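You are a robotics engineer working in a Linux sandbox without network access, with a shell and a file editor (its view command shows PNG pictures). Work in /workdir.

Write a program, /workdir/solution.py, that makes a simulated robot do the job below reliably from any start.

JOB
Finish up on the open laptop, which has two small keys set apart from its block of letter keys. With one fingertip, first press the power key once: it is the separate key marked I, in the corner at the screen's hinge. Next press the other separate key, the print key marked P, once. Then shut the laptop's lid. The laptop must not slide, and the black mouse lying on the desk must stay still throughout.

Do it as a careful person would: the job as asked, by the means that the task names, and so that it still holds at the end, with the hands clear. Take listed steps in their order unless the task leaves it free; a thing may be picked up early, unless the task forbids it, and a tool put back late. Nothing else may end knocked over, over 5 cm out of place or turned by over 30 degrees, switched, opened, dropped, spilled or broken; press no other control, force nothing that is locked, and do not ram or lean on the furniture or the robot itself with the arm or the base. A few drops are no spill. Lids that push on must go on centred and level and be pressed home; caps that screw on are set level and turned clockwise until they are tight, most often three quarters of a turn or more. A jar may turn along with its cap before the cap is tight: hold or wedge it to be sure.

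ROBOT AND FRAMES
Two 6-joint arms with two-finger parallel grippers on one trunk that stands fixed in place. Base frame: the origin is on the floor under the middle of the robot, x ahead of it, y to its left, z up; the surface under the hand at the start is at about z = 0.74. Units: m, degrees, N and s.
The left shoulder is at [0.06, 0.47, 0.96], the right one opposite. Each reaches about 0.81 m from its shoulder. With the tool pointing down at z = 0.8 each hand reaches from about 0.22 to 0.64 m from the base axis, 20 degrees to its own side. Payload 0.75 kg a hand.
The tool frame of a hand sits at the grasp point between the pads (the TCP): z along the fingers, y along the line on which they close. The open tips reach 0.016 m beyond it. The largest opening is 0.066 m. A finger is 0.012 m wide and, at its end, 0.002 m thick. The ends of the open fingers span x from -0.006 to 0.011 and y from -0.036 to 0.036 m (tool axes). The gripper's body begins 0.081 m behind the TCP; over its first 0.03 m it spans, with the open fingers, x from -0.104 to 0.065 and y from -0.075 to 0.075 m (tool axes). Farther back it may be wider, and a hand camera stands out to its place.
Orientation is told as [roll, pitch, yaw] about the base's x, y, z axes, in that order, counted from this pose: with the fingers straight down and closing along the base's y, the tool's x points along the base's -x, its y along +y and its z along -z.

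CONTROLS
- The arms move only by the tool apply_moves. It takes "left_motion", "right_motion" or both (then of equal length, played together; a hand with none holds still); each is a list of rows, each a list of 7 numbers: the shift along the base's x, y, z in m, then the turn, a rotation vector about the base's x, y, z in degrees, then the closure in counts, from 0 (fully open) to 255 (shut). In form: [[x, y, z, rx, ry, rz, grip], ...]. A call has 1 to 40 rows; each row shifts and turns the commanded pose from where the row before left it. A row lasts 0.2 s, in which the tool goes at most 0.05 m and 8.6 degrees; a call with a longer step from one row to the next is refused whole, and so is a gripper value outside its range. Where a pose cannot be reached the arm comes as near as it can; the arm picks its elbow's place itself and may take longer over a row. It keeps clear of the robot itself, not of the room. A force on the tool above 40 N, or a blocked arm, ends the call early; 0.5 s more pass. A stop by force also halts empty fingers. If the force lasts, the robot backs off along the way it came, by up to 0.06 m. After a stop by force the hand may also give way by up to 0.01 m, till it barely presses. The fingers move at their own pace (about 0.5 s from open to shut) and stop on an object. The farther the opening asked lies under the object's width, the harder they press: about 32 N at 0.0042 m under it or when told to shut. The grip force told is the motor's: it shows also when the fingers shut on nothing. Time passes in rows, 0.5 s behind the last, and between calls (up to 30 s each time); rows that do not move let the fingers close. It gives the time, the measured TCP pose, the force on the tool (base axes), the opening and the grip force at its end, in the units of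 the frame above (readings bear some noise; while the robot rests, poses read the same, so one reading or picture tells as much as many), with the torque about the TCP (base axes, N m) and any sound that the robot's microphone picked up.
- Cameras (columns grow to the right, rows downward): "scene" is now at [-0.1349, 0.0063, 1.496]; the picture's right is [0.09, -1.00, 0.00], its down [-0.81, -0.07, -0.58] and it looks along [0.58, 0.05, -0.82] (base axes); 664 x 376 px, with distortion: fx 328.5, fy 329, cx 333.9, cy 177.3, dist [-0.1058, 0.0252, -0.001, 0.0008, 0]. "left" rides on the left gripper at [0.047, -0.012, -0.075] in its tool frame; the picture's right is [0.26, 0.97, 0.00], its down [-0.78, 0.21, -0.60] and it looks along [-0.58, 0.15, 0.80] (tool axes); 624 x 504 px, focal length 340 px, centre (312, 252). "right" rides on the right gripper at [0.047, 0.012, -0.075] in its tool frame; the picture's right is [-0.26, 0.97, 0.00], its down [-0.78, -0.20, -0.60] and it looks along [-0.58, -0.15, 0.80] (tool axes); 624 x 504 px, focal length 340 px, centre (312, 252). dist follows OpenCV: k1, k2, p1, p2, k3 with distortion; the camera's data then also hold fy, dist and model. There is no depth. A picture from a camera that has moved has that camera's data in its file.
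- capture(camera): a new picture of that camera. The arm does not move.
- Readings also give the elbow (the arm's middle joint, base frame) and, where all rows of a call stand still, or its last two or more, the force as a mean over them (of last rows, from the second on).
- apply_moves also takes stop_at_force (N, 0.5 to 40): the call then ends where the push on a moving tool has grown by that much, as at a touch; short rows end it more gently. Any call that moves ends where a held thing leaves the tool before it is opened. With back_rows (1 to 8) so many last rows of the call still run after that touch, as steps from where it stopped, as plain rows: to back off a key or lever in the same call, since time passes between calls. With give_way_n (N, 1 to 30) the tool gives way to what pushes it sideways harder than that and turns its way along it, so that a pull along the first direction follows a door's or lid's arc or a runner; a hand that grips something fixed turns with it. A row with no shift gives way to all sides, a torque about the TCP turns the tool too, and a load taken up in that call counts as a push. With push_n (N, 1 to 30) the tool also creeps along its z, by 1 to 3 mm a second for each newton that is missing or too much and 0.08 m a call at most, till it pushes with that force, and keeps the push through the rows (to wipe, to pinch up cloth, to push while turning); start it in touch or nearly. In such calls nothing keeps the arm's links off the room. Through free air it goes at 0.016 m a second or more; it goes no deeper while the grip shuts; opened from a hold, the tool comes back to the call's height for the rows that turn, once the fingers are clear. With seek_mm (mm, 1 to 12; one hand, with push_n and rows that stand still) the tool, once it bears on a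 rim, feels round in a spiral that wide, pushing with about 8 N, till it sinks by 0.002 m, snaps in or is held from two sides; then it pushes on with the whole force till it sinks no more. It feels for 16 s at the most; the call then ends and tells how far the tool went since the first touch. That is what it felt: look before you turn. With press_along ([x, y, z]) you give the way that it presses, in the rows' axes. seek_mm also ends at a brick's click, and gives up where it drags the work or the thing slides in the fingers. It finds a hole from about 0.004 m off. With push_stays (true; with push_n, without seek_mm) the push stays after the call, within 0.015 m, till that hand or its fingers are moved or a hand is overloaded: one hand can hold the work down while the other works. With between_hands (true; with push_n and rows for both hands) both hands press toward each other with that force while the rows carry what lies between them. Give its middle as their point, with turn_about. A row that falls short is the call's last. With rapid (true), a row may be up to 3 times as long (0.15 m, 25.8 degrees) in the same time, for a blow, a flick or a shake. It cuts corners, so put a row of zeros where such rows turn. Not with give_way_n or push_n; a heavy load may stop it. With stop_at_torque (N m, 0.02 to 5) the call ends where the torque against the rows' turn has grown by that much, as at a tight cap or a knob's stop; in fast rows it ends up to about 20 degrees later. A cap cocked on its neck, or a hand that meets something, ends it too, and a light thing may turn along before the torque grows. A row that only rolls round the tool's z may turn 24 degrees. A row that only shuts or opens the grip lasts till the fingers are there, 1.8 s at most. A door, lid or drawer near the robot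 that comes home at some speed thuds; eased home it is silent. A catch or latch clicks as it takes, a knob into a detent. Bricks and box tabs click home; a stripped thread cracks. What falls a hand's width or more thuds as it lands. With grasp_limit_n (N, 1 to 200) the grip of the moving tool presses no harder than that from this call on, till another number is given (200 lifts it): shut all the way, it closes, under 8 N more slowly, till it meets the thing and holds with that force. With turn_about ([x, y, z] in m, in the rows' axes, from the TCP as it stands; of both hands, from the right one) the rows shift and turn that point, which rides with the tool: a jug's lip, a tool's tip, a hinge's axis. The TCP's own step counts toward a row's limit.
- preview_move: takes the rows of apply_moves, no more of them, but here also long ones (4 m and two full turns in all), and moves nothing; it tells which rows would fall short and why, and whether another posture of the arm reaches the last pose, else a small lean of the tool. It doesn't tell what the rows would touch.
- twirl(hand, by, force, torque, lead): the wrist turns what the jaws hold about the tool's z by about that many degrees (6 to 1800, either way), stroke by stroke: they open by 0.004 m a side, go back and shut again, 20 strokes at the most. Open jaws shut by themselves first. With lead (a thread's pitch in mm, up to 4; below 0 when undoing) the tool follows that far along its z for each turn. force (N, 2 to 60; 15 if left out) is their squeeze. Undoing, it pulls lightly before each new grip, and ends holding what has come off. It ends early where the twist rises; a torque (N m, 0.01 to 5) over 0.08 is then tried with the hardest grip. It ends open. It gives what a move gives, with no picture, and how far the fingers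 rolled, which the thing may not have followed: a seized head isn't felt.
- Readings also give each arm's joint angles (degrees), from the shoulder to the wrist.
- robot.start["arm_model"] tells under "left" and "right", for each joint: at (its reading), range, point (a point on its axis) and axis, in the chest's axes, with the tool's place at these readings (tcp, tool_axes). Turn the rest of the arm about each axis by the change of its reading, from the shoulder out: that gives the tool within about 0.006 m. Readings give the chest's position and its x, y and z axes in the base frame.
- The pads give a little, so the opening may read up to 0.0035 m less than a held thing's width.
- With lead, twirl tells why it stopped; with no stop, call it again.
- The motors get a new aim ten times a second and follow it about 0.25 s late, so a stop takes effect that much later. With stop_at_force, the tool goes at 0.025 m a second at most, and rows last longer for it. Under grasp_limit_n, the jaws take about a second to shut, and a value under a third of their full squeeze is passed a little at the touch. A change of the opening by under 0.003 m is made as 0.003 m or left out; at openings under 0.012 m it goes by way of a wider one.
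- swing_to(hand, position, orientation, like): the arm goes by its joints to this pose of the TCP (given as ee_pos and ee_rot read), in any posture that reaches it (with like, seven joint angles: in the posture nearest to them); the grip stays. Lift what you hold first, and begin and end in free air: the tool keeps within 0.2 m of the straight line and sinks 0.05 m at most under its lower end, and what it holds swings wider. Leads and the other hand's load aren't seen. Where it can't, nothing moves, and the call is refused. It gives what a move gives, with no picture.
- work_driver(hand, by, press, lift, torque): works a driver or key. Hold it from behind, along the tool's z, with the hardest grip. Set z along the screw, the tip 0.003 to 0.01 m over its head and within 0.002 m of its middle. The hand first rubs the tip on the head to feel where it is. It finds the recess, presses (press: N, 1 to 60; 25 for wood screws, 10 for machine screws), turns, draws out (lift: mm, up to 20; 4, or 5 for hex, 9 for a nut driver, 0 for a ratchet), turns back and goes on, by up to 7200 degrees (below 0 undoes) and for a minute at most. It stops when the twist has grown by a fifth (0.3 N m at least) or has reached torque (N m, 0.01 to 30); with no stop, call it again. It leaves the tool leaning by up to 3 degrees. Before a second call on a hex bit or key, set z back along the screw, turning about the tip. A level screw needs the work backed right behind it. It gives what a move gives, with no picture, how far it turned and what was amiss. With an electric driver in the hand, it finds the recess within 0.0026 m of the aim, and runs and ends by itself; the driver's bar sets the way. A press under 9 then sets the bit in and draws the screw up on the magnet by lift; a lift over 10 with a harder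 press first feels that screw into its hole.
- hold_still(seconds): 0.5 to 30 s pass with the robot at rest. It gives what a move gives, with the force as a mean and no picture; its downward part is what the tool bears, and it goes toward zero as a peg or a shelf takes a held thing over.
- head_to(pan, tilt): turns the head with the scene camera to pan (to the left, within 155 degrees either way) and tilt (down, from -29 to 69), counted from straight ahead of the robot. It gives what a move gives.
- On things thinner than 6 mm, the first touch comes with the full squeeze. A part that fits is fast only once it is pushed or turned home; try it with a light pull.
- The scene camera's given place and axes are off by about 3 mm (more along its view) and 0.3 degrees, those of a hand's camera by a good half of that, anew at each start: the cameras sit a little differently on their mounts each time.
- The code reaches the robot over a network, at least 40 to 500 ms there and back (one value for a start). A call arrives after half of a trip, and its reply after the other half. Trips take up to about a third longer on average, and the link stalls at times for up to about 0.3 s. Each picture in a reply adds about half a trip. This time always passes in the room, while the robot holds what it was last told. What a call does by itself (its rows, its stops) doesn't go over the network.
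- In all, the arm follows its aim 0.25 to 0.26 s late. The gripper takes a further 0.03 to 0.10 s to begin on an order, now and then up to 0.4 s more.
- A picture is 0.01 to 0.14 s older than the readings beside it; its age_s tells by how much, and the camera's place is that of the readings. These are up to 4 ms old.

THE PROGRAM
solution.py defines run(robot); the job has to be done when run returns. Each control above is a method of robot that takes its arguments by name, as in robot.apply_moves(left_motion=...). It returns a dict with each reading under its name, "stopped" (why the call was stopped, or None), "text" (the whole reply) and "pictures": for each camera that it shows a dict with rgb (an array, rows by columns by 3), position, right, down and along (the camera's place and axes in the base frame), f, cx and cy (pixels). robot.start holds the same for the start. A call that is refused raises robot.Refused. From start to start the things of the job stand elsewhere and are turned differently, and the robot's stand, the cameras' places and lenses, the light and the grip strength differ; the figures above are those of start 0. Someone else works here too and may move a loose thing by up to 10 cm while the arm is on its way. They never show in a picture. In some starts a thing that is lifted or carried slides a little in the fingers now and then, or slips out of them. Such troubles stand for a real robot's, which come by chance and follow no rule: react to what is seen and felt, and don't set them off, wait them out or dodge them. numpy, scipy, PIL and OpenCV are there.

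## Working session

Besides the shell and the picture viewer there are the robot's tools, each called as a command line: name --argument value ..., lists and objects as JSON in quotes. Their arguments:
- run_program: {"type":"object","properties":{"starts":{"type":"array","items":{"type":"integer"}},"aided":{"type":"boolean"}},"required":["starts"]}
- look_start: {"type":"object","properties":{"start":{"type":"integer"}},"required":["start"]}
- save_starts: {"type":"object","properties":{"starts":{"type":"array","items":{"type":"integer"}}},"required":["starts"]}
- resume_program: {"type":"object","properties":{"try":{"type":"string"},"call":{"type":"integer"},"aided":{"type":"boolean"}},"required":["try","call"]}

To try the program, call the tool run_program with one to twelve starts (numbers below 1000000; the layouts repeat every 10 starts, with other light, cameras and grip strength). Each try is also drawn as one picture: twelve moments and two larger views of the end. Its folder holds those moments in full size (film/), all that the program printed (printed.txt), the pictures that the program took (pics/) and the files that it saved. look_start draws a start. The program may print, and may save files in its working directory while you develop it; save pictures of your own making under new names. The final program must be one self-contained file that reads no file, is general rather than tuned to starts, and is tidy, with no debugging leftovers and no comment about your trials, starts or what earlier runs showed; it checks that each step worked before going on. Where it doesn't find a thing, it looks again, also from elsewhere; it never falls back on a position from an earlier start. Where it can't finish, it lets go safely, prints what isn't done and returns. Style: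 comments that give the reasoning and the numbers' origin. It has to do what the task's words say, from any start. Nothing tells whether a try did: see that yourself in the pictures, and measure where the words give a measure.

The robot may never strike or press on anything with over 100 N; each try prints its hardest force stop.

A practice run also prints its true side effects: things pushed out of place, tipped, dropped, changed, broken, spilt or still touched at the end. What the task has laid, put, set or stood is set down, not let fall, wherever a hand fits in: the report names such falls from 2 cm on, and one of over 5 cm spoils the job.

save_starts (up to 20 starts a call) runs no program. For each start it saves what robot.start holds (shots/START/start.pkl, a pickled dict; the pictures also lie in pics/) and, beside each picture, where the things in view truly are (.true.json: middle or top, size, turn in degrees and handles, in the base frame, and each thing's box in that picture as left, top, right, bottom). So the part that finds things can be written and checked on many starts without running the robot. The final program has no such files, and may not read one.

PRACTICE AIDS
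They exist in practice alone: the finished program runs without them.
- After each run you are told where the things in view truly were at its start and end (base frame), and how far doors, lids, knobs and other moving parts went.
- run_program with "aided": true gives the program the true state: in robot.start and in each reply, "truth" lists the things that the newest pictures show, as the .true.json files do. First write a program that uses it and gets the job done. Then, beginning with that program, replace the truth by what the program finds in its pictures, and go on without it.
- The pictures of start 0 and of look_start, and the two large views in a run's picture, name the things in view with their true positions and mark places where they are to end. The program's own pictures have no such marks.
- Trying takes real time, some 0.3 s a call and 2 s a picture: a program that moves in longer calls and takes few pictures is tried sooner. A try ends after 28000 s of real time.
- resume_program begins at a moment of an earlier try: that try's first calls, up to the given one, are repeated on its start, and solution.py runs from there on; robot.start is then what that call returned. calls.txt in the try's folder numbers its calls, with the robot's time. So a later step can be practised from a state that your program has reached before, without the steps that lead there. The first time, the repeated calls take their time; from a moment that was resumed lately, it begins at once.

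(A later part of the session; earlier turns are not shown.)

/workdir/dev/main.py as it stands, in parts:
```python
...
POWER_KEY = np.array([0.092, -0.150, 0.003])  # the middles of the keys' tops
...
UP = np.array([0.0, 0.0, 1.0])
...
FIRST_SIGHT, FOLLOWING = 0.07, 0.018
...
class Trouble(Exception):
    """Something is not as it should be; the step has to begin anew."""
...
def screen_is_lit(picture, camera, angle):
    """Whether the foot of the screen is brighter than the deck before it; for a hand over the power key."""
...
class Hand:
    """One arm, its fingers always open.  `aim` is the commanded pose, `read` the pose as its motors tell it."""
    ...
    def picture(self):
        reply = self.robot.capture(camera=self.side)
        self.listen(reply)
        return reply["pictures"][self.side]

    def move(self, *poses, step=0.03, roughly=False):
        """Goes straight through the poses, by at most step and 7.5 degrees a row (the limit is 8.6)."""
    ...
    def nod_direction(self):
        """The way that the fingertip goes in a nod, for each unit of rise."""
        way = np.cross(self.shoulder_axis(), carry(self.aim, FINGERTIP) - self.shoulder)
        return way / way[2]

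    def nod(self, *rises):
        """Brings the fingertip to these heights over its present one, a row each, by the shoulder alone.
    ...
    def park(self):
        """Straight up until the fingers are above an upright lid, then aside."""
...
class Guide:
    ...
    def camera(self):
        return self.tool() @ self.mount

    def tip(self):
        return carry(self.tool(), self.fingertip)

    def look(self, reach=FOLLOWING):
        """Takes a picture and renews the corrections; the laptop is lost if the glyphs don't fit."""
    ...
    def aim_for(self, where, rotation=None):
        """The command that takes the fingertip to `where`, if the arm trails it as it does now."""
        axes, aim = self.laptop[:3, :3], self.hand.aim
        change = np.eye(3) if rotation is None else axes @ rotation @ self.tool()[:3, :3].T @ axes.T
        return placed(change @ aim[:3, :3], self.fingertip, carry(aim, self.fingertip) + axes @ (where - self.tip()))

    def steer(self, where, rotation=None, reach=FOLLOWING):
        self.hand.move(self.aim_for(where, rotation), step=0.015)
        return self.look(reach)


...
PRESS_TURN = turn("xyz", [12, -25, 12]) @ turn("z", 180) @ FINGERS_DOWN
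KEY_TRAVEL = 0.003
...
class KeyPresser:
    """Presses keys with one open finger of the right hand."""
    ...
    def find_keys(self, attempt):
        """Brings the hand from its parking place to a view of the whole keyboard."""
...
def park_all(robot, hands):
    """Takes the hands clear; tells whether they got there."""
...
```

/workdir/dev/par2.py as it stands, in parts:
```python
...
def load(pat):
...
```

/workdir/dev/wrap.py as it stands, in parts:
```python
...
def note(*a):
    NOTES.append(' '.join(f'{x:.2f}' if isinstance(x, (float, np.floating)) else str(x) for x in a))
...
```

```bash
cd /workdir; ls runs | sed 's/_.*//' | uniq -c | tail -14; for n in 034 035 036 037 038; do python dev/par2.py $n 2>/dev/null | cut -c1-220; done; cat dev/a37.py | head -40
```

```text
      6 030
     12 031
     10 032
      3 033
     12 034
      8 035
     10 036
     11 037
      4 038
      8 039
      3 040
     10 041
      8 042
      8 043
  p0z -2:0+0/0 1:0+0/0 2:0+0/0 3:0+0/0 4:0+0/0 5:0+0/0 6:0+0/0 7:0+0/0 8:0+0/0 10:0+0/0 13:0+0/0
  p1x -9:0+0/0 -3:0+0/0 -2:0+0/0 -1:0+0/0 0:0+0/0 1:0+0/0 2:0+0/0 3:0+0/0
  p1y -9:0+0/0 -3:0+0/0 -2:0+0/0 -1:0+0/0 0:0+0/0 1:0+0/0 2:0+0/0 3:0+0/0
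  p1z -9:0+0/0 -6.5:0+0/0 -6:0+0/0 -5.5:0+0/0 -5:0+0/0 -4.5:0+0/0 -4:0+0/0 -3:0+0/0
035 base 148 bad 5 none 5 p0 [-0.3 -2.3  4.3] [1.6 1.2 1. ] p1 [-2.4 -4.6 -5.8] [1.3 1.2 0.5]
035 flat 142 bad 6 none 8 p0 [-1.  -1.3  5. ] [1.8 1.2 1.2] p1 [-3.5 -3.6 -6. ] [2.3 1.1 0.7]
035 half 144 bad 6 none 5 p0 [-0.4 -2.   5.5] [1.6 1.3 1.2] p1 [-3.  -4.2 -5.7] [1.3 1.3 0.4]
035 lean40 143 bad 11 none 0 p0 [-1.5 -0.7  5. ] [1.3 1.6 1.3] p1 [-3.7 -2.9 -5.8] [1.6 1.5 1.2]
035 pad 137 bad 4 none 11 p0 [-0.3 -1.7  5.4] [1.4 1.2 1.5] p1 [-2.9 -3.7 -5.8] [1.5 1.3 0.4]
035 shut 142 bad 4 none 1 p0 [-0.3 -2.   5.5] [1.4 1.3 1.3] p1 [-2.9 -4.2 -5.7] [1.3 1.3 0.5]
  p0z -2:0+0/1 1:1+0/11 2:2+0/30 3:5+1/121 4:6+6/245 5:9+8/259 6:6+6/120 7:7+3/50 8:0+6/18 10:0+0/1 13:0+0/0
  p1x -9:22+10/413 -3:7+8/207 -2:6+5/157 -1:1+6/61 0:0+1/16 1:0+0/1 2:0+0/1 3:0+0/0
  p1y -9:17+30/654 -3:9+0/119 -2:3+0/54 -1:6+0/24 0:0+0/3 1:1+0/2 2:0+0/0 3:0+0/0
  p1z -9:13+13/102 -6.5:5+9/165 -6:9+8/326 -5.5:6+0/194 -5:2+0/61 -4.5:1+0/5 -4:0+0/1 -3:0+0/2
036 g0 125 bad 34 none 0 p0 [-0.9 -0.7  0.6] [0.9 1.  1.3] p1 [-2.1 -2.  -5.9] [1.1 1.  0.5]
036 g10 137 bad 11 none 0 p0 [ 1.6  1.4 10.1] [1.  1.  1.6] p1 [-1.9 -2.1 -5.9] [1.1 0.9 0.5]
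036 g5 137 bad 3 none 0 p0 [0.3 0.4 5. ] [0.9 1.1 1.5] p1 [-2.  -1.9 -5.9] [1.  1.  0.5]
036 g5neg 140 bad 5 none 23 p0 [-1.7 -2.3  5.3] [1.  1.1 1.5] p1 [-4.  -5.  -6.1] [1.2 1.4 0.5]
036 g5pos 137 bad 6 none 0 p0 [3.4 3.4 5. ] [0.9 1.  1.6] p1 [ 1.1  1.  -5.9] [0.9 1.  0.5]
036 g5slow 138 bad 36 none 1 p0 [0.5 0.5 5.5] [1.  0.9 1.5] p1 [-1.9 -2.  -5.7] [1.1 0.9 0.5]
036 old 133 bad 12 none 0 p0 [-0.6 -0.4  1.9] [1.  1.  1.4] p1 [-2. -2. -6.] [1.1 1.1 0.5]
  p0z -2:35+2/115 1:8+0/72 2:5+2/77 3:11+3/105 4:12+1/123 5:9+3/137 6:11+6/127 7:7+5/56 8:1+2/53 10:8+0/79 13:0+0/3
  p1x -9:20+19/229 -3:29+1/218 -2:40+4/232 -1:13+0/137 0:1+0/53 1:4+0/56 2:0+0/20 3:0+0/2
  p1y -9:12+23/226 -3:37+0/235 -2:39+0/258 -1:10+1/89 0:5+0/65 1:4+0/51 2:0+0/17 3:0+0/6
  p1z -9:12+16/120 -6.5:28+5/268 -6:39+2/359 -5.5:26+0/179 -5:2+1/18 -4.5:0+0/3 -4:0+0/0 -3:0+0/0
037 g13e12 233 bad 26 none 1 p0 [ 3.4  3.3 14. ] [1.3 1.1 4.1] p1 [-1.3 -0.8 -5.9] [1.3 1.  0.5]
037 g5e21 232 bad 24 none 1 p0 [1.4 1.8 6.5] [1.2 1.2 4.3] p1 [-1.2 -0.7 -6.2] [1.4 1.1 0.5]
037 g6e16 229 bad 20 none 0 p0 [1.7 2.  7.4] [1.2 1.2 4.1] p1 [-1.3 -0.7 -6. ] [1.4 1.1 0.5]
037 g8e21 230 bad 24 none 0 p0 [2.1 2.3 8.9] [1.1 1.1 3.1] p1 [-1.1 -0.7 -6.2] [1.5 1.  0.5]
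037 g9e12 227 bad 22 none 2 p0 [2.3 2.4 9.8] [1.1 1.2 3.4] p1 [-1.4 -0.9 -5.9] [1.3 1.2 0.5]
037 g9e16 234 bad 25 none 2 p0 [ 2.5  2.6 10.2] [1.  1.1 3.7] p1 [-1.3 -0.7 -6. ] [1.3 1.1 0.5]
  p0z -2:2+0/3 1:1+0/1 2:0+0/14 3:1+0/35 4:5+1/67 5:12+0/126 6:12+1/140 7:15+0/168 8:29+1/348 10:42+0/287 13:22+2/183
  p1x -9:18+3/154 -3:29+0/226 -2:37+1/362 -1:37+0/405 0:18+0/197 1:1+2/34 2:1+0/7 3:0+0/0
  p1y -9:3+3/27 -3:6+0/128 -2:43+0/405 -1:47+0/513 0:37+0/231 1:4+2/61 2:1+0/18 3:0+1/2
  p1z -9:32+3/231 -6.5:43+0/419 -6:59+1/553 -5.5:6+0/164 -5:1+1/12 -4.5:0+0/3 -4:0+1/1 -3:0+0/2
  p0z -2:0+0/0 1:0+0/0 2:0+0/0 3:0+0/0 4:0+0/0 5:0+0/0 6:0+0/0 7:0+0/0 8:0+0/0 10:0+0/0 13:0+0/0
  p1x -9:0+0/0 -3:0+0/0 -2:0+0/0 -1:0+0/0 0:0+0/0 1:0+0/0 2:0+0/0 3:0+0/0
  p1y -9:0+0/0 -3:0+0/0 -2:0+0/0 -1:0+0/0 0:0+0/0 1:0+0/0 2:0+0/0 3:0+0/0
  p1z -9:0+0/0 -6.5:0+0/0 -6:0+0/0 -5.5:0+0/0 -5:0+0/0 -4.5:0+0/0 -4:0+0/0 -3:0+0/0
import sys,re; sys.path.insert(0,'dev')
from par2 import *
np.set_printoptions(precision=1,suppress=True,linewidth=200)
D=load('runs/037*')
for d in D: d['e']=d['p0'][2]-int(re.match(r'g(\d+)',d['v']).group(1))
print(np.percentile([d['e'] for d in D],[1,5,25,50,75,90,95,99]))
for s in sorted({d['start'] for d in D}):
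    E=[d for d in D if d['start']==s]
    print(s,np.array([d['e'] for d in E][::4]).round().astype(int))
# bad rate by stroke index
for s in sorted({d['start'] for d in D}):
    for i,d in enumerate([d for d in D if d['start']==s]): d['i']=i
for a in range(0,132,12):
    E=[d for d in D if a<=d['i']<a+12]
    print(a,len(E),'2F',sum(d['kind']=='bad' and d['flip'] for d in E),'X',sum(d['kind']=='bad' and not d['flip'] for d in E), 'p1',np.mean([d['p1'] for d in E],0),'lid',np.mean([d['x'][0] for d in E]))
```

```bash
cd /workdir; python dev/a37.py | tail -12; python - <<'E'
import sys; sys.path.insert(0,'dev')
from par2 import *
for pat in ('035','036','037'):
    D=load(f'runs/{pat}*')
    print(pat)
    for s in sorted({d['start'] for d in D}):
        E=[d for d in D if d['start']==s and d['v'] not in ('g0','g5slow','old')]
        print(' ',s,len(E),'2F',sum(d['kind']=='bad' and d['flip'] for d in E),'X',sum(d['kind']=='bad' and not d['flip'] for d in E), [ (d['c'],int(d['flip'])) for d in E if d['kind']=='bad'][:14])
E
```

```text
44 [-1  0  0  0 -2 -4 -2  1  1 -2 -2  1  1 -3  0  3 -1  1 -2  1 -1  4  3  2  1  1  4  7  6  7  6  9 19]
0 132 2F 5 X 1 p1 [-0.9 -1.5 -5.7] lid 0.0
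12 132 2F 4 X 3 p1 [-1.1 -0.9 -5.7] lid 0.0
24 132 2F 7 X 2 p1 [-1.1 -0.8 -5.8] lid 0.0
36 132 2F 8 X 2 p1 [-1.2 -0.8 -5.9] lid 0.0
48 132 2F 12 X 4 p1 [-1.  -0.8 -6. ] lid 0.0
60 132 2F 16 X 2 p1 [-1.2 -0.7 -6. ] lid 0.0
72 132 2F 7 X 3 p1 [-1.3 -0.6 -6.2] lid 0.0
84 127 2F 15 X 1 p1 [-1.3 -0.5 -6.2] lid 0.0
96 120 2F 17 X 4 p1 [-1.3 -0.4 -6.4] lid 0.0
108 120 2F 16 X 4 p1 [-1.7 -0.6 -6.3] lid 0.0
120 94 2F 6 X 2 p1 [-1.9 -0.6 -6.3] lid 0.0
035
  4 108 2F 3 X 2 [(2, 1), (2, 1), (2, 0), (2, 0), (2, 1)]
  9 113 2F 2 X 1 [(2, 1), (2, 0), (2, 1)]
  14 92 2F 2 X 6 [(2, 1), (2, 0), (1, 0), (1, 0), (2, 0), (2, 1), (1, 0), (2, 0)]
  19 107 2F 1 X 2 [(2, 0), (2, 1), (2, 0)]
  24 112 2F 2 X 6 [(2, 0), (2, 1), (2, 0), (2, 1), (1, 0), (2, 0), (1, 0), (1, 0)]
  29 109 2F 1 X 1 [(2, 0), (2, 1)]
  34 104 2F 3 X 2 [(2, 1), (2, 1), (2, 1), (2, 0), (1, 0)]
  39 111 2F 0 X 2 [(1, 0), (1, 0)]
036
  1 56 2F 0 X 1 [(2, 0)]
  4 54 2F 3 X 1 [(2, 1), (2, 0), (2, 1), (2, 1)]
  9 56 2F 3 X 1 [(2, 0), (2, 1), (2, 1), (2, 1)]
  14 53 2F 2 X 1 [(2, 1), (2, 1), (2, 0)]
  21 54 2F 0 X 0 []
  24 55 2F 4 X 1 [(2, 1), (2, 1), (2, 1), (2, 1), (1, 0)]
  29 55 2F 0 X 0 []
  31 56 2F 3 X 0 [(2, 1), (2, 1), (2, 1)]
  34 56 2F 3 X 1 [(1, 0), (2, 1), (2, 1), (2, 1)]
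  39 56 2F 1 X 0 [(2, 1)]
037
  1 131 2F 7 X 1 [(2, 1), (2, 0), (2, 1), (2, 1), (2, 1), (2, 1), (2, 1), (2, 1)]
  4 127 2F 15 X 6 [(2, 1), (2, 0), (2, 1), (2, 1), (2, 0), (2, 1), (2, 1), (2, 1), (2, 1), (1, 0), (2, 1), (2, 1), (2, 1), (2, 1)]
  9 131 2F 11 X 4 [(2, 0), (2, 1), (2, 0), (2, 1), (2, 1), (2, 1), (2, 1), (2, 0), (2, 1), (2, 1), (2, 1), (2, 1), (2, 1), (2, 0)]
  14 122 2F 14 X 5 [(2, 1), (2, 1), (2, 1), (1, 0), (2, 1), (2, 1), (2, 1), (2, 1), (2, 1), (2, 1), (2, 1), (1, 0), (2, 1), (2, 1)]
  21 91 2F 2 X 2 [(2, 1), (2, 0), (2, 0), (2, 1)]
  24 131 2F 15 X 2 [(2, 1), (2, 1), (2, 1), (2, 0), (2, 1), (2, 1), (2, 1), (2, 1), (2, 1), (2, 1), (2, 1), (2, 0), (2, 1), (2, 1)]
  29 131 2F 6 X 1 [(2, 1), (2, 1), (2, 1), (2, 1), (2, 1), (2, 0), (2, 1)]
  31 131 2F 9 X 1 [(2, 1), (2, 0), (2, 1), (2, 1), (2, 1), (2, 1), (2, 1), (2, 1), (2, 1), (2, 1)]
  34 129 2F 12 X 4 [(2, 0), (2, 0), (2, 1), (2, 1), (2, 1), (2, 0), (2, 0), (2, 1), (2, 1), (2, 1), (2, 1), (2, 1), (2, 1), (2, 1)]
  39 131 2F 7 X 1 [(2, 1), (2, 0), (2, 1), (2, 1), (2, 1), (2, 1), (2, 1), (2, 1)]
  44 130 2F 15 X 1 [(2, 1), (2, 1), (2, 1), (2, 1), (2, 1), (2, 1), (2, 1), (2, 1), (2, 1), (2, 1), (2, 1), (2, 1), (2, 1), (2, 0)]
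```

```bash
cd /workdir; cat runs/043_start54/printed.txt; cat runs/043_start54/calls.txt | sed -n 25,50p | cut -c1-250; cat shots/0/*.true.json 2>/dev/null | head -5 | cut -c1-300; ls shots | head; ls shots/0 shots/0/pics
```

```text
The power key clicked 2 times in its one stroke.
The power key clicked, but the screen is dark.
Both keys were pressed and the lid is shut.
25 28.3 s capture
26 30.1 s apply_moves
27 30.3 s capture
28 31.5 s apply_moves
29 33.0 s apply_moves
30 33.1 s capture
31 34.6 s apply_moves
32 34.8 s capture
33 36.2 s apply_moves
34 36.4 s capture
35 37.6 s apply_moves
36 37.8 s capture
37 39.6 s apply_moves
38 39.9 s capture
39 40.9 s apply_moves
40 42.0 s apply_moves
41 42.2 s capture
42 45.5 s apply_moves
43 45.7 s capture
44 47.9 s apply_moves
45 48.1 s capture
46 49.7 s apply_moves
47 49.9 s capture
48 50.9 s apply_moves
49 51.0 s capture
50 52.1 s apply_moves
0
1
10
11
12
13
14
15
16
17
shots/0:
pics
start.pkl

shots/0/pics:
000_left.json
000_left.png
000_left.true.json
000_right.json
000_right.png
000_right.true.json
000_scene.json
000_scene.png
000_scene.true.json
```

```bash
cd /workdir; python - <<'E'
import glob,numpy as np,collections
for pat in ('035','036','037'):
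    R=[]
    for f in sorted(glob.glob(f'runs/{pat}*')):
        L=[l.split() for l in open(f+'/notes.txt') if l.startswith('PAR')]
        for i,(r,q) in enumerate(zip(L,L[1:])):
            if r[1]=='skip': continue
            lit,c,u,stop=map(int,r[2:6]); flip=int(int(q[2])!=lit)
            R.append((r[1],c,u,flip,stop,float(r[7])-float(r[6]),float(r[6]),i))
    print(pat)
    G=collections.defaultdict(list)
    for r in R: G[(r[1],r[2],r[3],r[4])].append(r[5])
    for k in sorted(G):
        v=np.array(G[k]); print('  down,up,flip,stop',k,len(v),'lid change pct',np.round(np.nanpercentile(v,[10,50,75,90,99]),2))
    la=np.array([r[6] for r in R]); bad=np.array([not(r[1]+r[2]==1 and r[3]) and r[1]+r[2]>0 for r in R]); ok=np.array([r[0] not in('g0','g5slow','old') for r in R])
    print('  by lid',[(a,int((bad&ok&(la>=a)&(la<a+5)).sum()),int((ok&(la>=a)&(la<a+5)).sum())) for a in range(90,140,5)])
E
```

```text
035
  down,up,flip,stop (0, 0, 0, 0) 25 lid change pct [0.  0.  0.  0.1 0.2]
  down,up,flip,stop (0, 0, 1, 0) 5 lid change pct [0.   0.   0.   0.12 0.19]
  down,up,flip,stop (1, 0, 0, 0) 8 lid change pct [-0.06  0.    0.    0.03  0.09]
  down,up,flip,stop (1, 0, 0, 1) 1 lid change pct [1.2 1.2 1.2 1.2 1.2]
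  down,up,flip,stop (1, 0, 1, 0) 785 lid change pct [-0.1  0.   0.   0.2  0.8]
  down,up,flip,stop (1, 0, 1, 1) 2 lid change pct [0. 0. 0. 0. 0.]
  down,up,flip,stop (1, 0, 1, 2) 3 lid change pct [-0.08  0.    0.    0.    0.  ]
  down,up,flip,stop (1, 1, 1, 0) 1 lid change pct [0. 0. 0. 0. 0.]
  down,up,flip,stop (1, 1, 1, 2) 1 lid change pct [-0.2 -0.2 -0.2 -0.2 -0.2]
  down,up,flip,stop (2, 0, 0, 0) 13 lid change pct [-0.08  0.    0.3   0.5   0.76]
  down,up,flip,stop (2, 0, 1, 0) 12 lid change pct [0.   0.   0.   0.09 0.46]
  by lid [(90, 0, 0), (95, 0, 0), (100, 14, 246), (105, 22, 610), (110, 0, 0), (115, 0, 0), (120, 0, 0), (125, 0, 0), (130, 0, 0), (135, 0, 0)]
036
  down,up,flip,stop (0, 0, 0, 0) 21 lid change pct [0.   0.   0.1  0.1  0.28]
  down,up,flip,stop (0, 0, 1, 0) 3 lid change pct [0. 0. 0. 0. 0.]
  down,up,flip,stop (0, 1, 1, 0) 1 lid change pct [0. 0. 0. 0. 0.]
  down,up,flip,stop (1, 0, 0, 0) 32 lid change pct [0.   0.   0.   0.2  1.08]
  down,up,flip,stop (1, 0, 1, 0) 810 lid change pct [-0.1  0.   0.1  0.3  0.9]
  down,up,flip,stop (1, 0, 1, 1) 3 lid change pct [0.02 0.1  0.55 0.82 0.98]
  down,up,flip,stop (1, 0, 1, 2) 2 lid change pct [-0.2 -0.2 -0.2 -0.2 -0.2]
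  down,up,flip,stop (2, 0, 0, 0) 36 lid change pct [-0.25  0.    0.02  0.35  1.16]
  down,up,flip,stop (2, 0, 1, 0) 39 lid change pct [-0.2  0.   0.   0.1  0.5]
  by lid [(90, 0, 0), (95, 0, 0), (100, 9, 190), (105, 16, 361), (110, 0, 0), (115, 0, 0), (120, 0, 0), (125, 0, 0), (130, 0, 0), (135, 0, 0)]
037
  down,up,flip,stop (0, 0, 0, 0) 5 lid change pct [-0.24  0.    0.    0.    0.  ]
  down,up,flip,stop (0, 0, 1, 0) 1 lid change pct [0.2 0.2 0.2 0.2 0.2]
  down,up,flip,stop (0, 1, 1, 0) 1 lid change pct [0. 0. 0. 0. 0.]
  down,up,flip,stop (1, 0, 0, 0) 8 lid change pct [0.   0.   0.12 0.26 0.39]
  down,up,flip,stop (1, 0, 1, 0) 1224 lid change pct [-0.1  0.   0.1  0.2  0.8]
  down,up,flip,stop (1, 0, 1, 1) 13 lid change pct [-0.78  0.    0.    0.    0.18]
  down,up,flip,stop (2, 0, 0, 0) 20 lid change pct [-0.1   0.    0.    0.21  0.38]
  down,up,flip,stop (2, 0, 1, 0) 112 lid change pct [-0.2   0.    0.    0.1   0.59]
  down,up,flip,stop (2, 0, 1, 1) 1 lid change pct [-0.2 -0.2 -0.2 -0.2 -0.2]
  by lid [(90, 0, 0), (95, 0, 0), (100, 77, 749), (105, 64, 636), (110, 0, 0), (115, 0, 0), (120, 0, 0), (125, 0, 0), (130, 0, 0), (135, 0, 0)]
```

```bash
cd /workdir; cat shots/0/pics/000_scene.true.json | head -c 3500; echo; ls dev/toy; for n in 17 18 19 20 21 22 24 25 26 27 28 29 30 31 33 34 35; do echo "--- $n: $(grep -hE "PLAN|VARIANTS|styles|STYLES" dev/exp$n.py | head -2 | cut -c1-260)"; done
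```

```text
{"time_s": 0.0, "things": [{"name": "laptop power key", "centre": [0.472, -0.07, 0.759], "handles": [[0.472, -0.07, 0.762]], "moves": "slides", "axis": [0.0, 0.0, -1.0], "now": -0.0, "shut_open": [0.0, 0.003]}, {"name": "laptop print key", "centre": [0.41, -0.07, 0.759], "handles": [[0.41, -0.07, 0.762]], "moves": "slides", "axis": [0.0, 0.0, -1.0], "now": -0.0, "shut_open": [0.0, 0.003], "box": [375, 171, 381, 176]}, {"name": "laptop lid", "centre": [0.524, 0.08, 0.88], "handles": [[0.545, 0.08, 0.998]], "moves": "turns", "axis": [0.0, 1.0, 0.0], "pivot": [0.499, 0.08, 0.764], "now": 100.2, "shut_open": [0.0, 105.0], "box": [258, 64, 391, 149]}, {"name": "mouse", "centre": [0.397, -0.207, 0.76], "size": [0.062, 0.103, 0.034], "yaw": 130.0, "tilt": 0, "foot_top_z": [0.743, 0.777], "box": [410, 167, 444, 198]}, {"name": "laptop", "centre": [0.38, 0.08, 0.751], "size": [0.344, 0.244, 0.016], "yaw": -90.0, "tilt": 0, "foot_top_z": [0.742, 0.759], "box": [251, 143, 385, 226]}, {"name": "desk mat", "centre": [0.38, 0.0, 0.741], "size": [0.57, 0.295, 0.002], "yaw": -90.0, "tilt": 0, "foot_top_z": [0.74, 0.743], "box": [239, 139, 461, 241]}, {"name": "laptop cord", "centre": [0.513, 0.225, 0.745], "corners": [[0.372, 0.369, 0.742], [0.32, 0.254, 0.75], [0.629, 0.065, 0.742], [0.7, 0.17, 0.772]], "top_z": 0.772, "box": [220, 134, 268, 196]}]}
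a.txt
b.txt
cmp.py
col.py
col2.py
dyn.py
rs.py
--- 17:       for vi in rng.permutation(len(VARIANTS)):
        name, stroke, opt = VARIANTS[vi]
--- 18:       for vi in rng.permutation(len(VARIANTS)):
        name, stroke, opt = VARIANTS[vi]
--- 19:       for vi in range(len(VARIANTS)):
        name, stroke, opt = VARIANTS[vi]
--- 20:       for vi in range(len(VARIANTS)):
        name, stroke, opt = VARIANTS[vi]
--- 21:     out = []; c00 = 0; VARIANTS = PLAN[STARTS.index(round(robot.start['right_ee_pos'][0] + 3 * robot.start['left_ee_pos'][1], 4))]
      for vi in range(len(VARIANTS)):
--- 22: 
--- 24:     VARIANTS = PLAN[STARTS.index(round(robot.start['right_ee_pos'][0] + 3 * robot.start['left_ee_pos'][1], 4))]
    for name, opt in VARIANTS:
--- 25:     VARIANTS = PLAN[STARTS.index(round(robot.start['right_ee_pos'][0] + 3 * robot.start['left_ee_pos'][1], 4))]
    for name, opt in VARIANTS:
--- 26:     VARIANTS = PLAN[STARTS.index(round(robot.start['right_ee_pos'][0] + 3 * robot.start['left_ee_pos'][1], 4))]
    for name, opt in VARIANTS:
--- 27:     VARIANTS = PLAN[STARTS.index(round(robot.start['right_ee_pos'][0] + 3 * robot.start['left_ee_pos'][1], 4))]
    for name, opt in VARIANTS:
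--- 28:     VARIANTS = PLAN[STARTS.index(round(robot.start['right_ee_pos'][0] + 3 * robot.start['left_ee_pos'][1], 4))]
    for name, opt in VARIANTS:
--- 29:     VARIANTS = PLAN[STARTS.index(round(robot.start['right_ee_pos'][0] + 3 * robot.start['left_ee_pos'][1], 4))]
    for name, opt in VARIANTS:
--- 30:     VARIANTS = PLAN[STARTS.index(round(robot.start['right_ee_pos'][0] + 3 * robot.start['left_ee_pos'][1], 4))]
    for name, opt in VARIANTS:
--- 31:     VARIANTS = PLAN[STARTS.index(round(robot.start['right_ee_pos'][0] + 3 * robot.start['left_ee_pos'][1], 4))]
    troubles = 0; key = POWER_KEY; fresh = True; offset = np.zeros(3); names = list(VARIANTS['strokes'])
--- 33: 
--- 34:     V = PLAN[STARTS.index(round(robot.start['right_ee_pos'][0] + 3 * robot.start['left_ee_pos'][1], 4))]
--- 35:     P = KeyPresser(hand); G = None; troubles = 0; key = POWER_KEY; names = list(PLAN)
        sn = names[k % len(names)]; V = PLAN[sn]
```

```bash
cd /workdir; python - <<'E'
import sys; sys.path.insert(0,'dev')
from par2 import *
ALL=[]
for pat in ('035','036','037'):
    D=load(f'runs/{pat}*')
    for v in sorted({d['v'] for d in D}):
        E=[d for d in D if d['v']==v]
        print(pat,v,len(E),'2F',sum(d['kind']=='bad' and d['flip'] for d in E),'X',sum(d['kind']=='bad' and not d['flip'] for d in E))
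    ALL+=[d for d in D if d['v'] not in('g5slow',)]
for a,b in zip([-3,1,2,3,4,5,6,7,8,10,13],[1,2,3,4,5,6,7,8,10,13,40]):
    E=[d for d in ALL if a<=d['p0'][2]<b]
    print(a,b,len(E),'2F %.1f%%'%(100*np.mean([d['kind']=='bad' and d['flip'] for d in E])),'X %.1f%%'%(100*np.mean([d['kind']=='bad' and not d['flip'] for d in E])))
E0=[d for d in ALL if d['p0'][2]>3]
for ax in (0,1):
  for a,b in zip([-9,-4,-3,-2,-1,0,1],[-4,-3,-2,-1,0,1,9]):
    E=[d for d in E0 if a<=d['p1'][ax]<b]
    print('xy'[ax],a,b,len(E),'2F %.1f%%'%(100*np.mean([d['kind']=='bad' and d['flip'] for d in E])),'X %.1f%%'%(100*np.mean([d['kind']=='bad' and not d['flip'] for d in E])))
for L in (1,4,9):
    E=[d for d in E0 if d['start']%10==L]
    print('layout',L,len(E),'2F %.1f%%'%(100*np.mean([d['kind']=='bad' and d['flip'] for d in E])),'X %.1f%%'%(100*np.mean([d['kind']=='bad' and not d['flip'] for d in E])))
E
grep -hE "^(PLAN|VARIANTS|S[0-9A-Z]* ?=)" dev/exp3[0-4].py | cut -c1-300; head -c 1500 dev/toy/dyn.py; python -c "import mujoco" 
```

```text
035 base 148 2F 0 X 5
035 flat 142 2F 5 X 1
035 half 144 2F 3 X 3
035 lean40 143 2F 4 X 7
035 pad 137 2F 1 X 3
035 shut 142 2F 1 X 3
036 g0 125 2F 6 X 28
036 g10 137 2F 11 X 0
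036 g5 137 2F 2 X 1
036 g5neg 140 2F 4 X 1
036 g5pos 137 2F 2 X 4
036 g5slow 138 2F 7 X 29
036 old 133 2F 7 X 5
037 g13e12 233 2F 21 X 5
037 g5e21 232 2F 18 X 6
037 g6e16 229 2F 16 X 4
037 g8e21 230 2F 23 X 1
037 g9e12 227 2F 13 X 9
037 g9e16 234 2F 22 X 3
-3 1 118 2F 6.8% X 24.6%
1 2 83 2F 3.6% X 8.4%
2 3 118 2F 2.5% X 2.5%
3 4 244 2F 1.2% X 2.5%
4 5 408 2F 2.9% X 1.2%
5 6 485 2F 2.7% X 1.6%
6 7 356 2F 3.7% X 2.5%
7 8 258 2F 6.6% X 2.7%
8 10 415 2F 6.0% X 1.2%
10 13 366 2F 11.5% X 2.2%
13 40 198 2F 10.1% X 1.0%
x -9 -4 316 2F 5.1% X 1.3%
x -4 -3 394 2F 4.3% X 2.5%
x -3 -2 526 2F 6.1% X 1.5%
x -2 -1 602 2F 5.6% X 1.7%
x -1 0 531 2F 5.3% X 2.3%
x 0 1 252 2F 6.0% X 1.2%
x 1 9 110 2F 2.7% X 2.7%
y -9 -4 511 2F 1.6% X 1.2%
y -4 -3 299 2F 0.7% X 1.3%
y -3 -2 338 2F 4.4% X 1.8%
y -2 -1 573 2F 8.2% X 1.0%
y -1 0 585 2F 7.4% X 2.1%
y 0 1 284 2F 8.5% X 4.2%
y 1 9 141 2F 4.3% X 2.8%
layout 1 522 2F 4.0% X 1.0%
layout 4 1229 2F 7.5% X 2.8%
layout 9 980 2F 3.3% X 1.0%
SITES = dict(P=PRINT_KEY, nearP=[0.005, -0.15, 0], middle=[-0.04, 0, 0], corner=[-0.10, -0.15, 0], mat=[-0.08, -0.27, -0.016])
import mujoco, numpy as np, sys, itertools
from scipy.spatial.transform import Rotation as Ro
V=np.array([[x,y,z] for z,xs,ys in ((0,(-.002,.008),(0,.002)),(-.021,(-.011,.0105),(0,.016)),(-.09,(-.02,.02),(0,.03))) for x in xs for y in ys])
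R=Ro.from_euler('xyz',[12,-25,12],degrees=True).as_matrix()@np.diag([1,-1,-1.])
P=V@R.T; low=P[P[:,2].argmin()]; Q=Ro.from_matrix(R).as_quat()[[3,0,1,2]]
def s(v): return ' '.join(map(str,v))
def build(mk=.002,k=300,c=0.5,dt=.002,cone='elliptic',imp=10,noslip=0,condim=4,mu=1.,ref=.004,integ='implicitfast',solimp='.95 .99 .001',it=100):
    return mujoco.MjModel.from_xml_string(f'''<mujoco><option timestep="{dt}" cone="{cone}" impratio="{imp}" noslip_iterations="{noslip}" integrator="{integ}" iterations="{it}"/>
<default><geom solref="{ref} 1" solimp="{solimp}"/></default>
<asset><mesh name="f" vertex="{s(V.ravel())}"/></asset><worldbody><geom type="box" size="1 1 .02" pos="0 0 -.02"/>
<body pos="0 -.08 .0015"><freejoint/><geom type="box" size=".15 .3 .0015" mass=".1"/></body>
<body pos="0 0 .011"><freejoint/><geom type="box" size=".122 .172 .008" mass="1.2"/>
 <body pos=".119 0 .013" euler="0 100 0"><joint name="lid" axis="0 1 0" frictionloss=".5" damping=".01"/><geom type="box" size=".12 .172 .003" pos="-.12 0 .003" mass=".4"/></body>
 <body pos=".092 -.15 .008"><joint name="key" type="slide" axis="0 0 -1" range="0 .003" stiffness="{k}" springref="-.001" damping="{c}" solreflimit="{ref} 1"/><geom type="box" size=".007 .007 .003" mass="{mk}
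```

```bash
cd /workdir; cat > dev/exp44.py <<'E'

PLAN = {'h55e16L': (0.0055, 0.016, 1), 'h55e16N': (0.0055, 0.016, 0), 'h75e16L': (0.0075, 0.016, 1), 'h75e20L': (0.0075, 0.020, 1)}
COUNT = 56
def run(robot):
    hands = left, hand = Hand(robot, "left"), Hand(robot, "right")
    park_all(robot, hands)
    rng = np.random.default_rng(int(robot.start['right_ee_pos'][0] * 1e4))
    def T(n, k='now', d=np.nan): return {t['name']: t for t in robot.last.get('truth', [])}.get(n, {}).get(k, d)
    P = KeyPresser(hand); G = None; troubles = 0; names = list(PLAN); key = POWER_KEY
    lit = 0
    for k in range(COUNT):
        if troubles > 8: break
        if k % len(names) == 0: rng.shuffle(names)
        if k % 8 == 0: G = None
        sn = names[k % len(names)]; H, E, LOOK = PLAN[sn]
        try:
            if G is None:
                hand.park(); P.find_keys(0); G = P.guide
                G.steer(key + [-0.04, 0, 0.14], PRESS_TURN, FIRST_SIGHT)
            else:
                hand.move(G.aim_for(key + [-0.04, 0, 0.14], PRESS_TURN))
            bottom, offset = key - KEY_TRAVEL * UP, np.zeros(3)
            cA = hand.clicks
            for n in range(4):
                G.steer(key + [-0.012, 0, 0.075], PRESS_TURN)
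                for above in (0.027, 0.010, 0.0):
                    slant = G.laptop[:3, :3].T @ hand.nod_direction()
                    if above == 0.010: hand.move(G.aim_for(bottom + slant * 0.021 + UP * above - offset), step=0.015)
                    else: G.steer(bottom + slant * 0.021 + UP * above - offset)
                hand.nod(*np.linspace(0, key[2] + H - G.tip()[2], 6)[1:])
                if LOOK: G.look()
                gap = G.tip() - bottom
                miss = gap - slant * gap[2]
                if norm(miss) < 0.0035 and 0.002 < gap[2] - KEY_TRAVEL < 0.012: break
                offset += miss / 2
                hand.nod(0.035, 0.055)
            else: raise Trouble('no hover')
            robot.log[:] = []
            l0, c0, p0, stop = T('laptop lid'), hand.clicks, (G.tip() - POWER_KEY) * 1e3, 0
            try: hand.nod(key[2] - E - G.tip()[2])
            except Trouble: stop = 1
            c1, p1 = hand.clicks, (G.tip() - POWER_KEY) * 1e3
            try: hand.nod(0.035, 0.055)
            except Trouble: stop = 2; hand.nod(0.035, 0.055)
            now = int(screen_is_lit(hand.picture(), G.camera(), T('laptop lid', d=104)))
            note('STK', sn, int(now != lit), c1 - c0, hand.clicks - c1, stop, l0, T('laptop lid'), *p0, *p1, n, k, c0 - cA)
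            lit = now
            if stop: note('RES stop'); G = None
        except (Trouble, robot.Refused) as e:
            note('RES trouble', sn, str(e)[:100]); G = None; troubles += 1
    hand.park()
E
cat dev/main.py dev/exp44.py dev/wrap.py > solution.py
```

```text
(no output)
```

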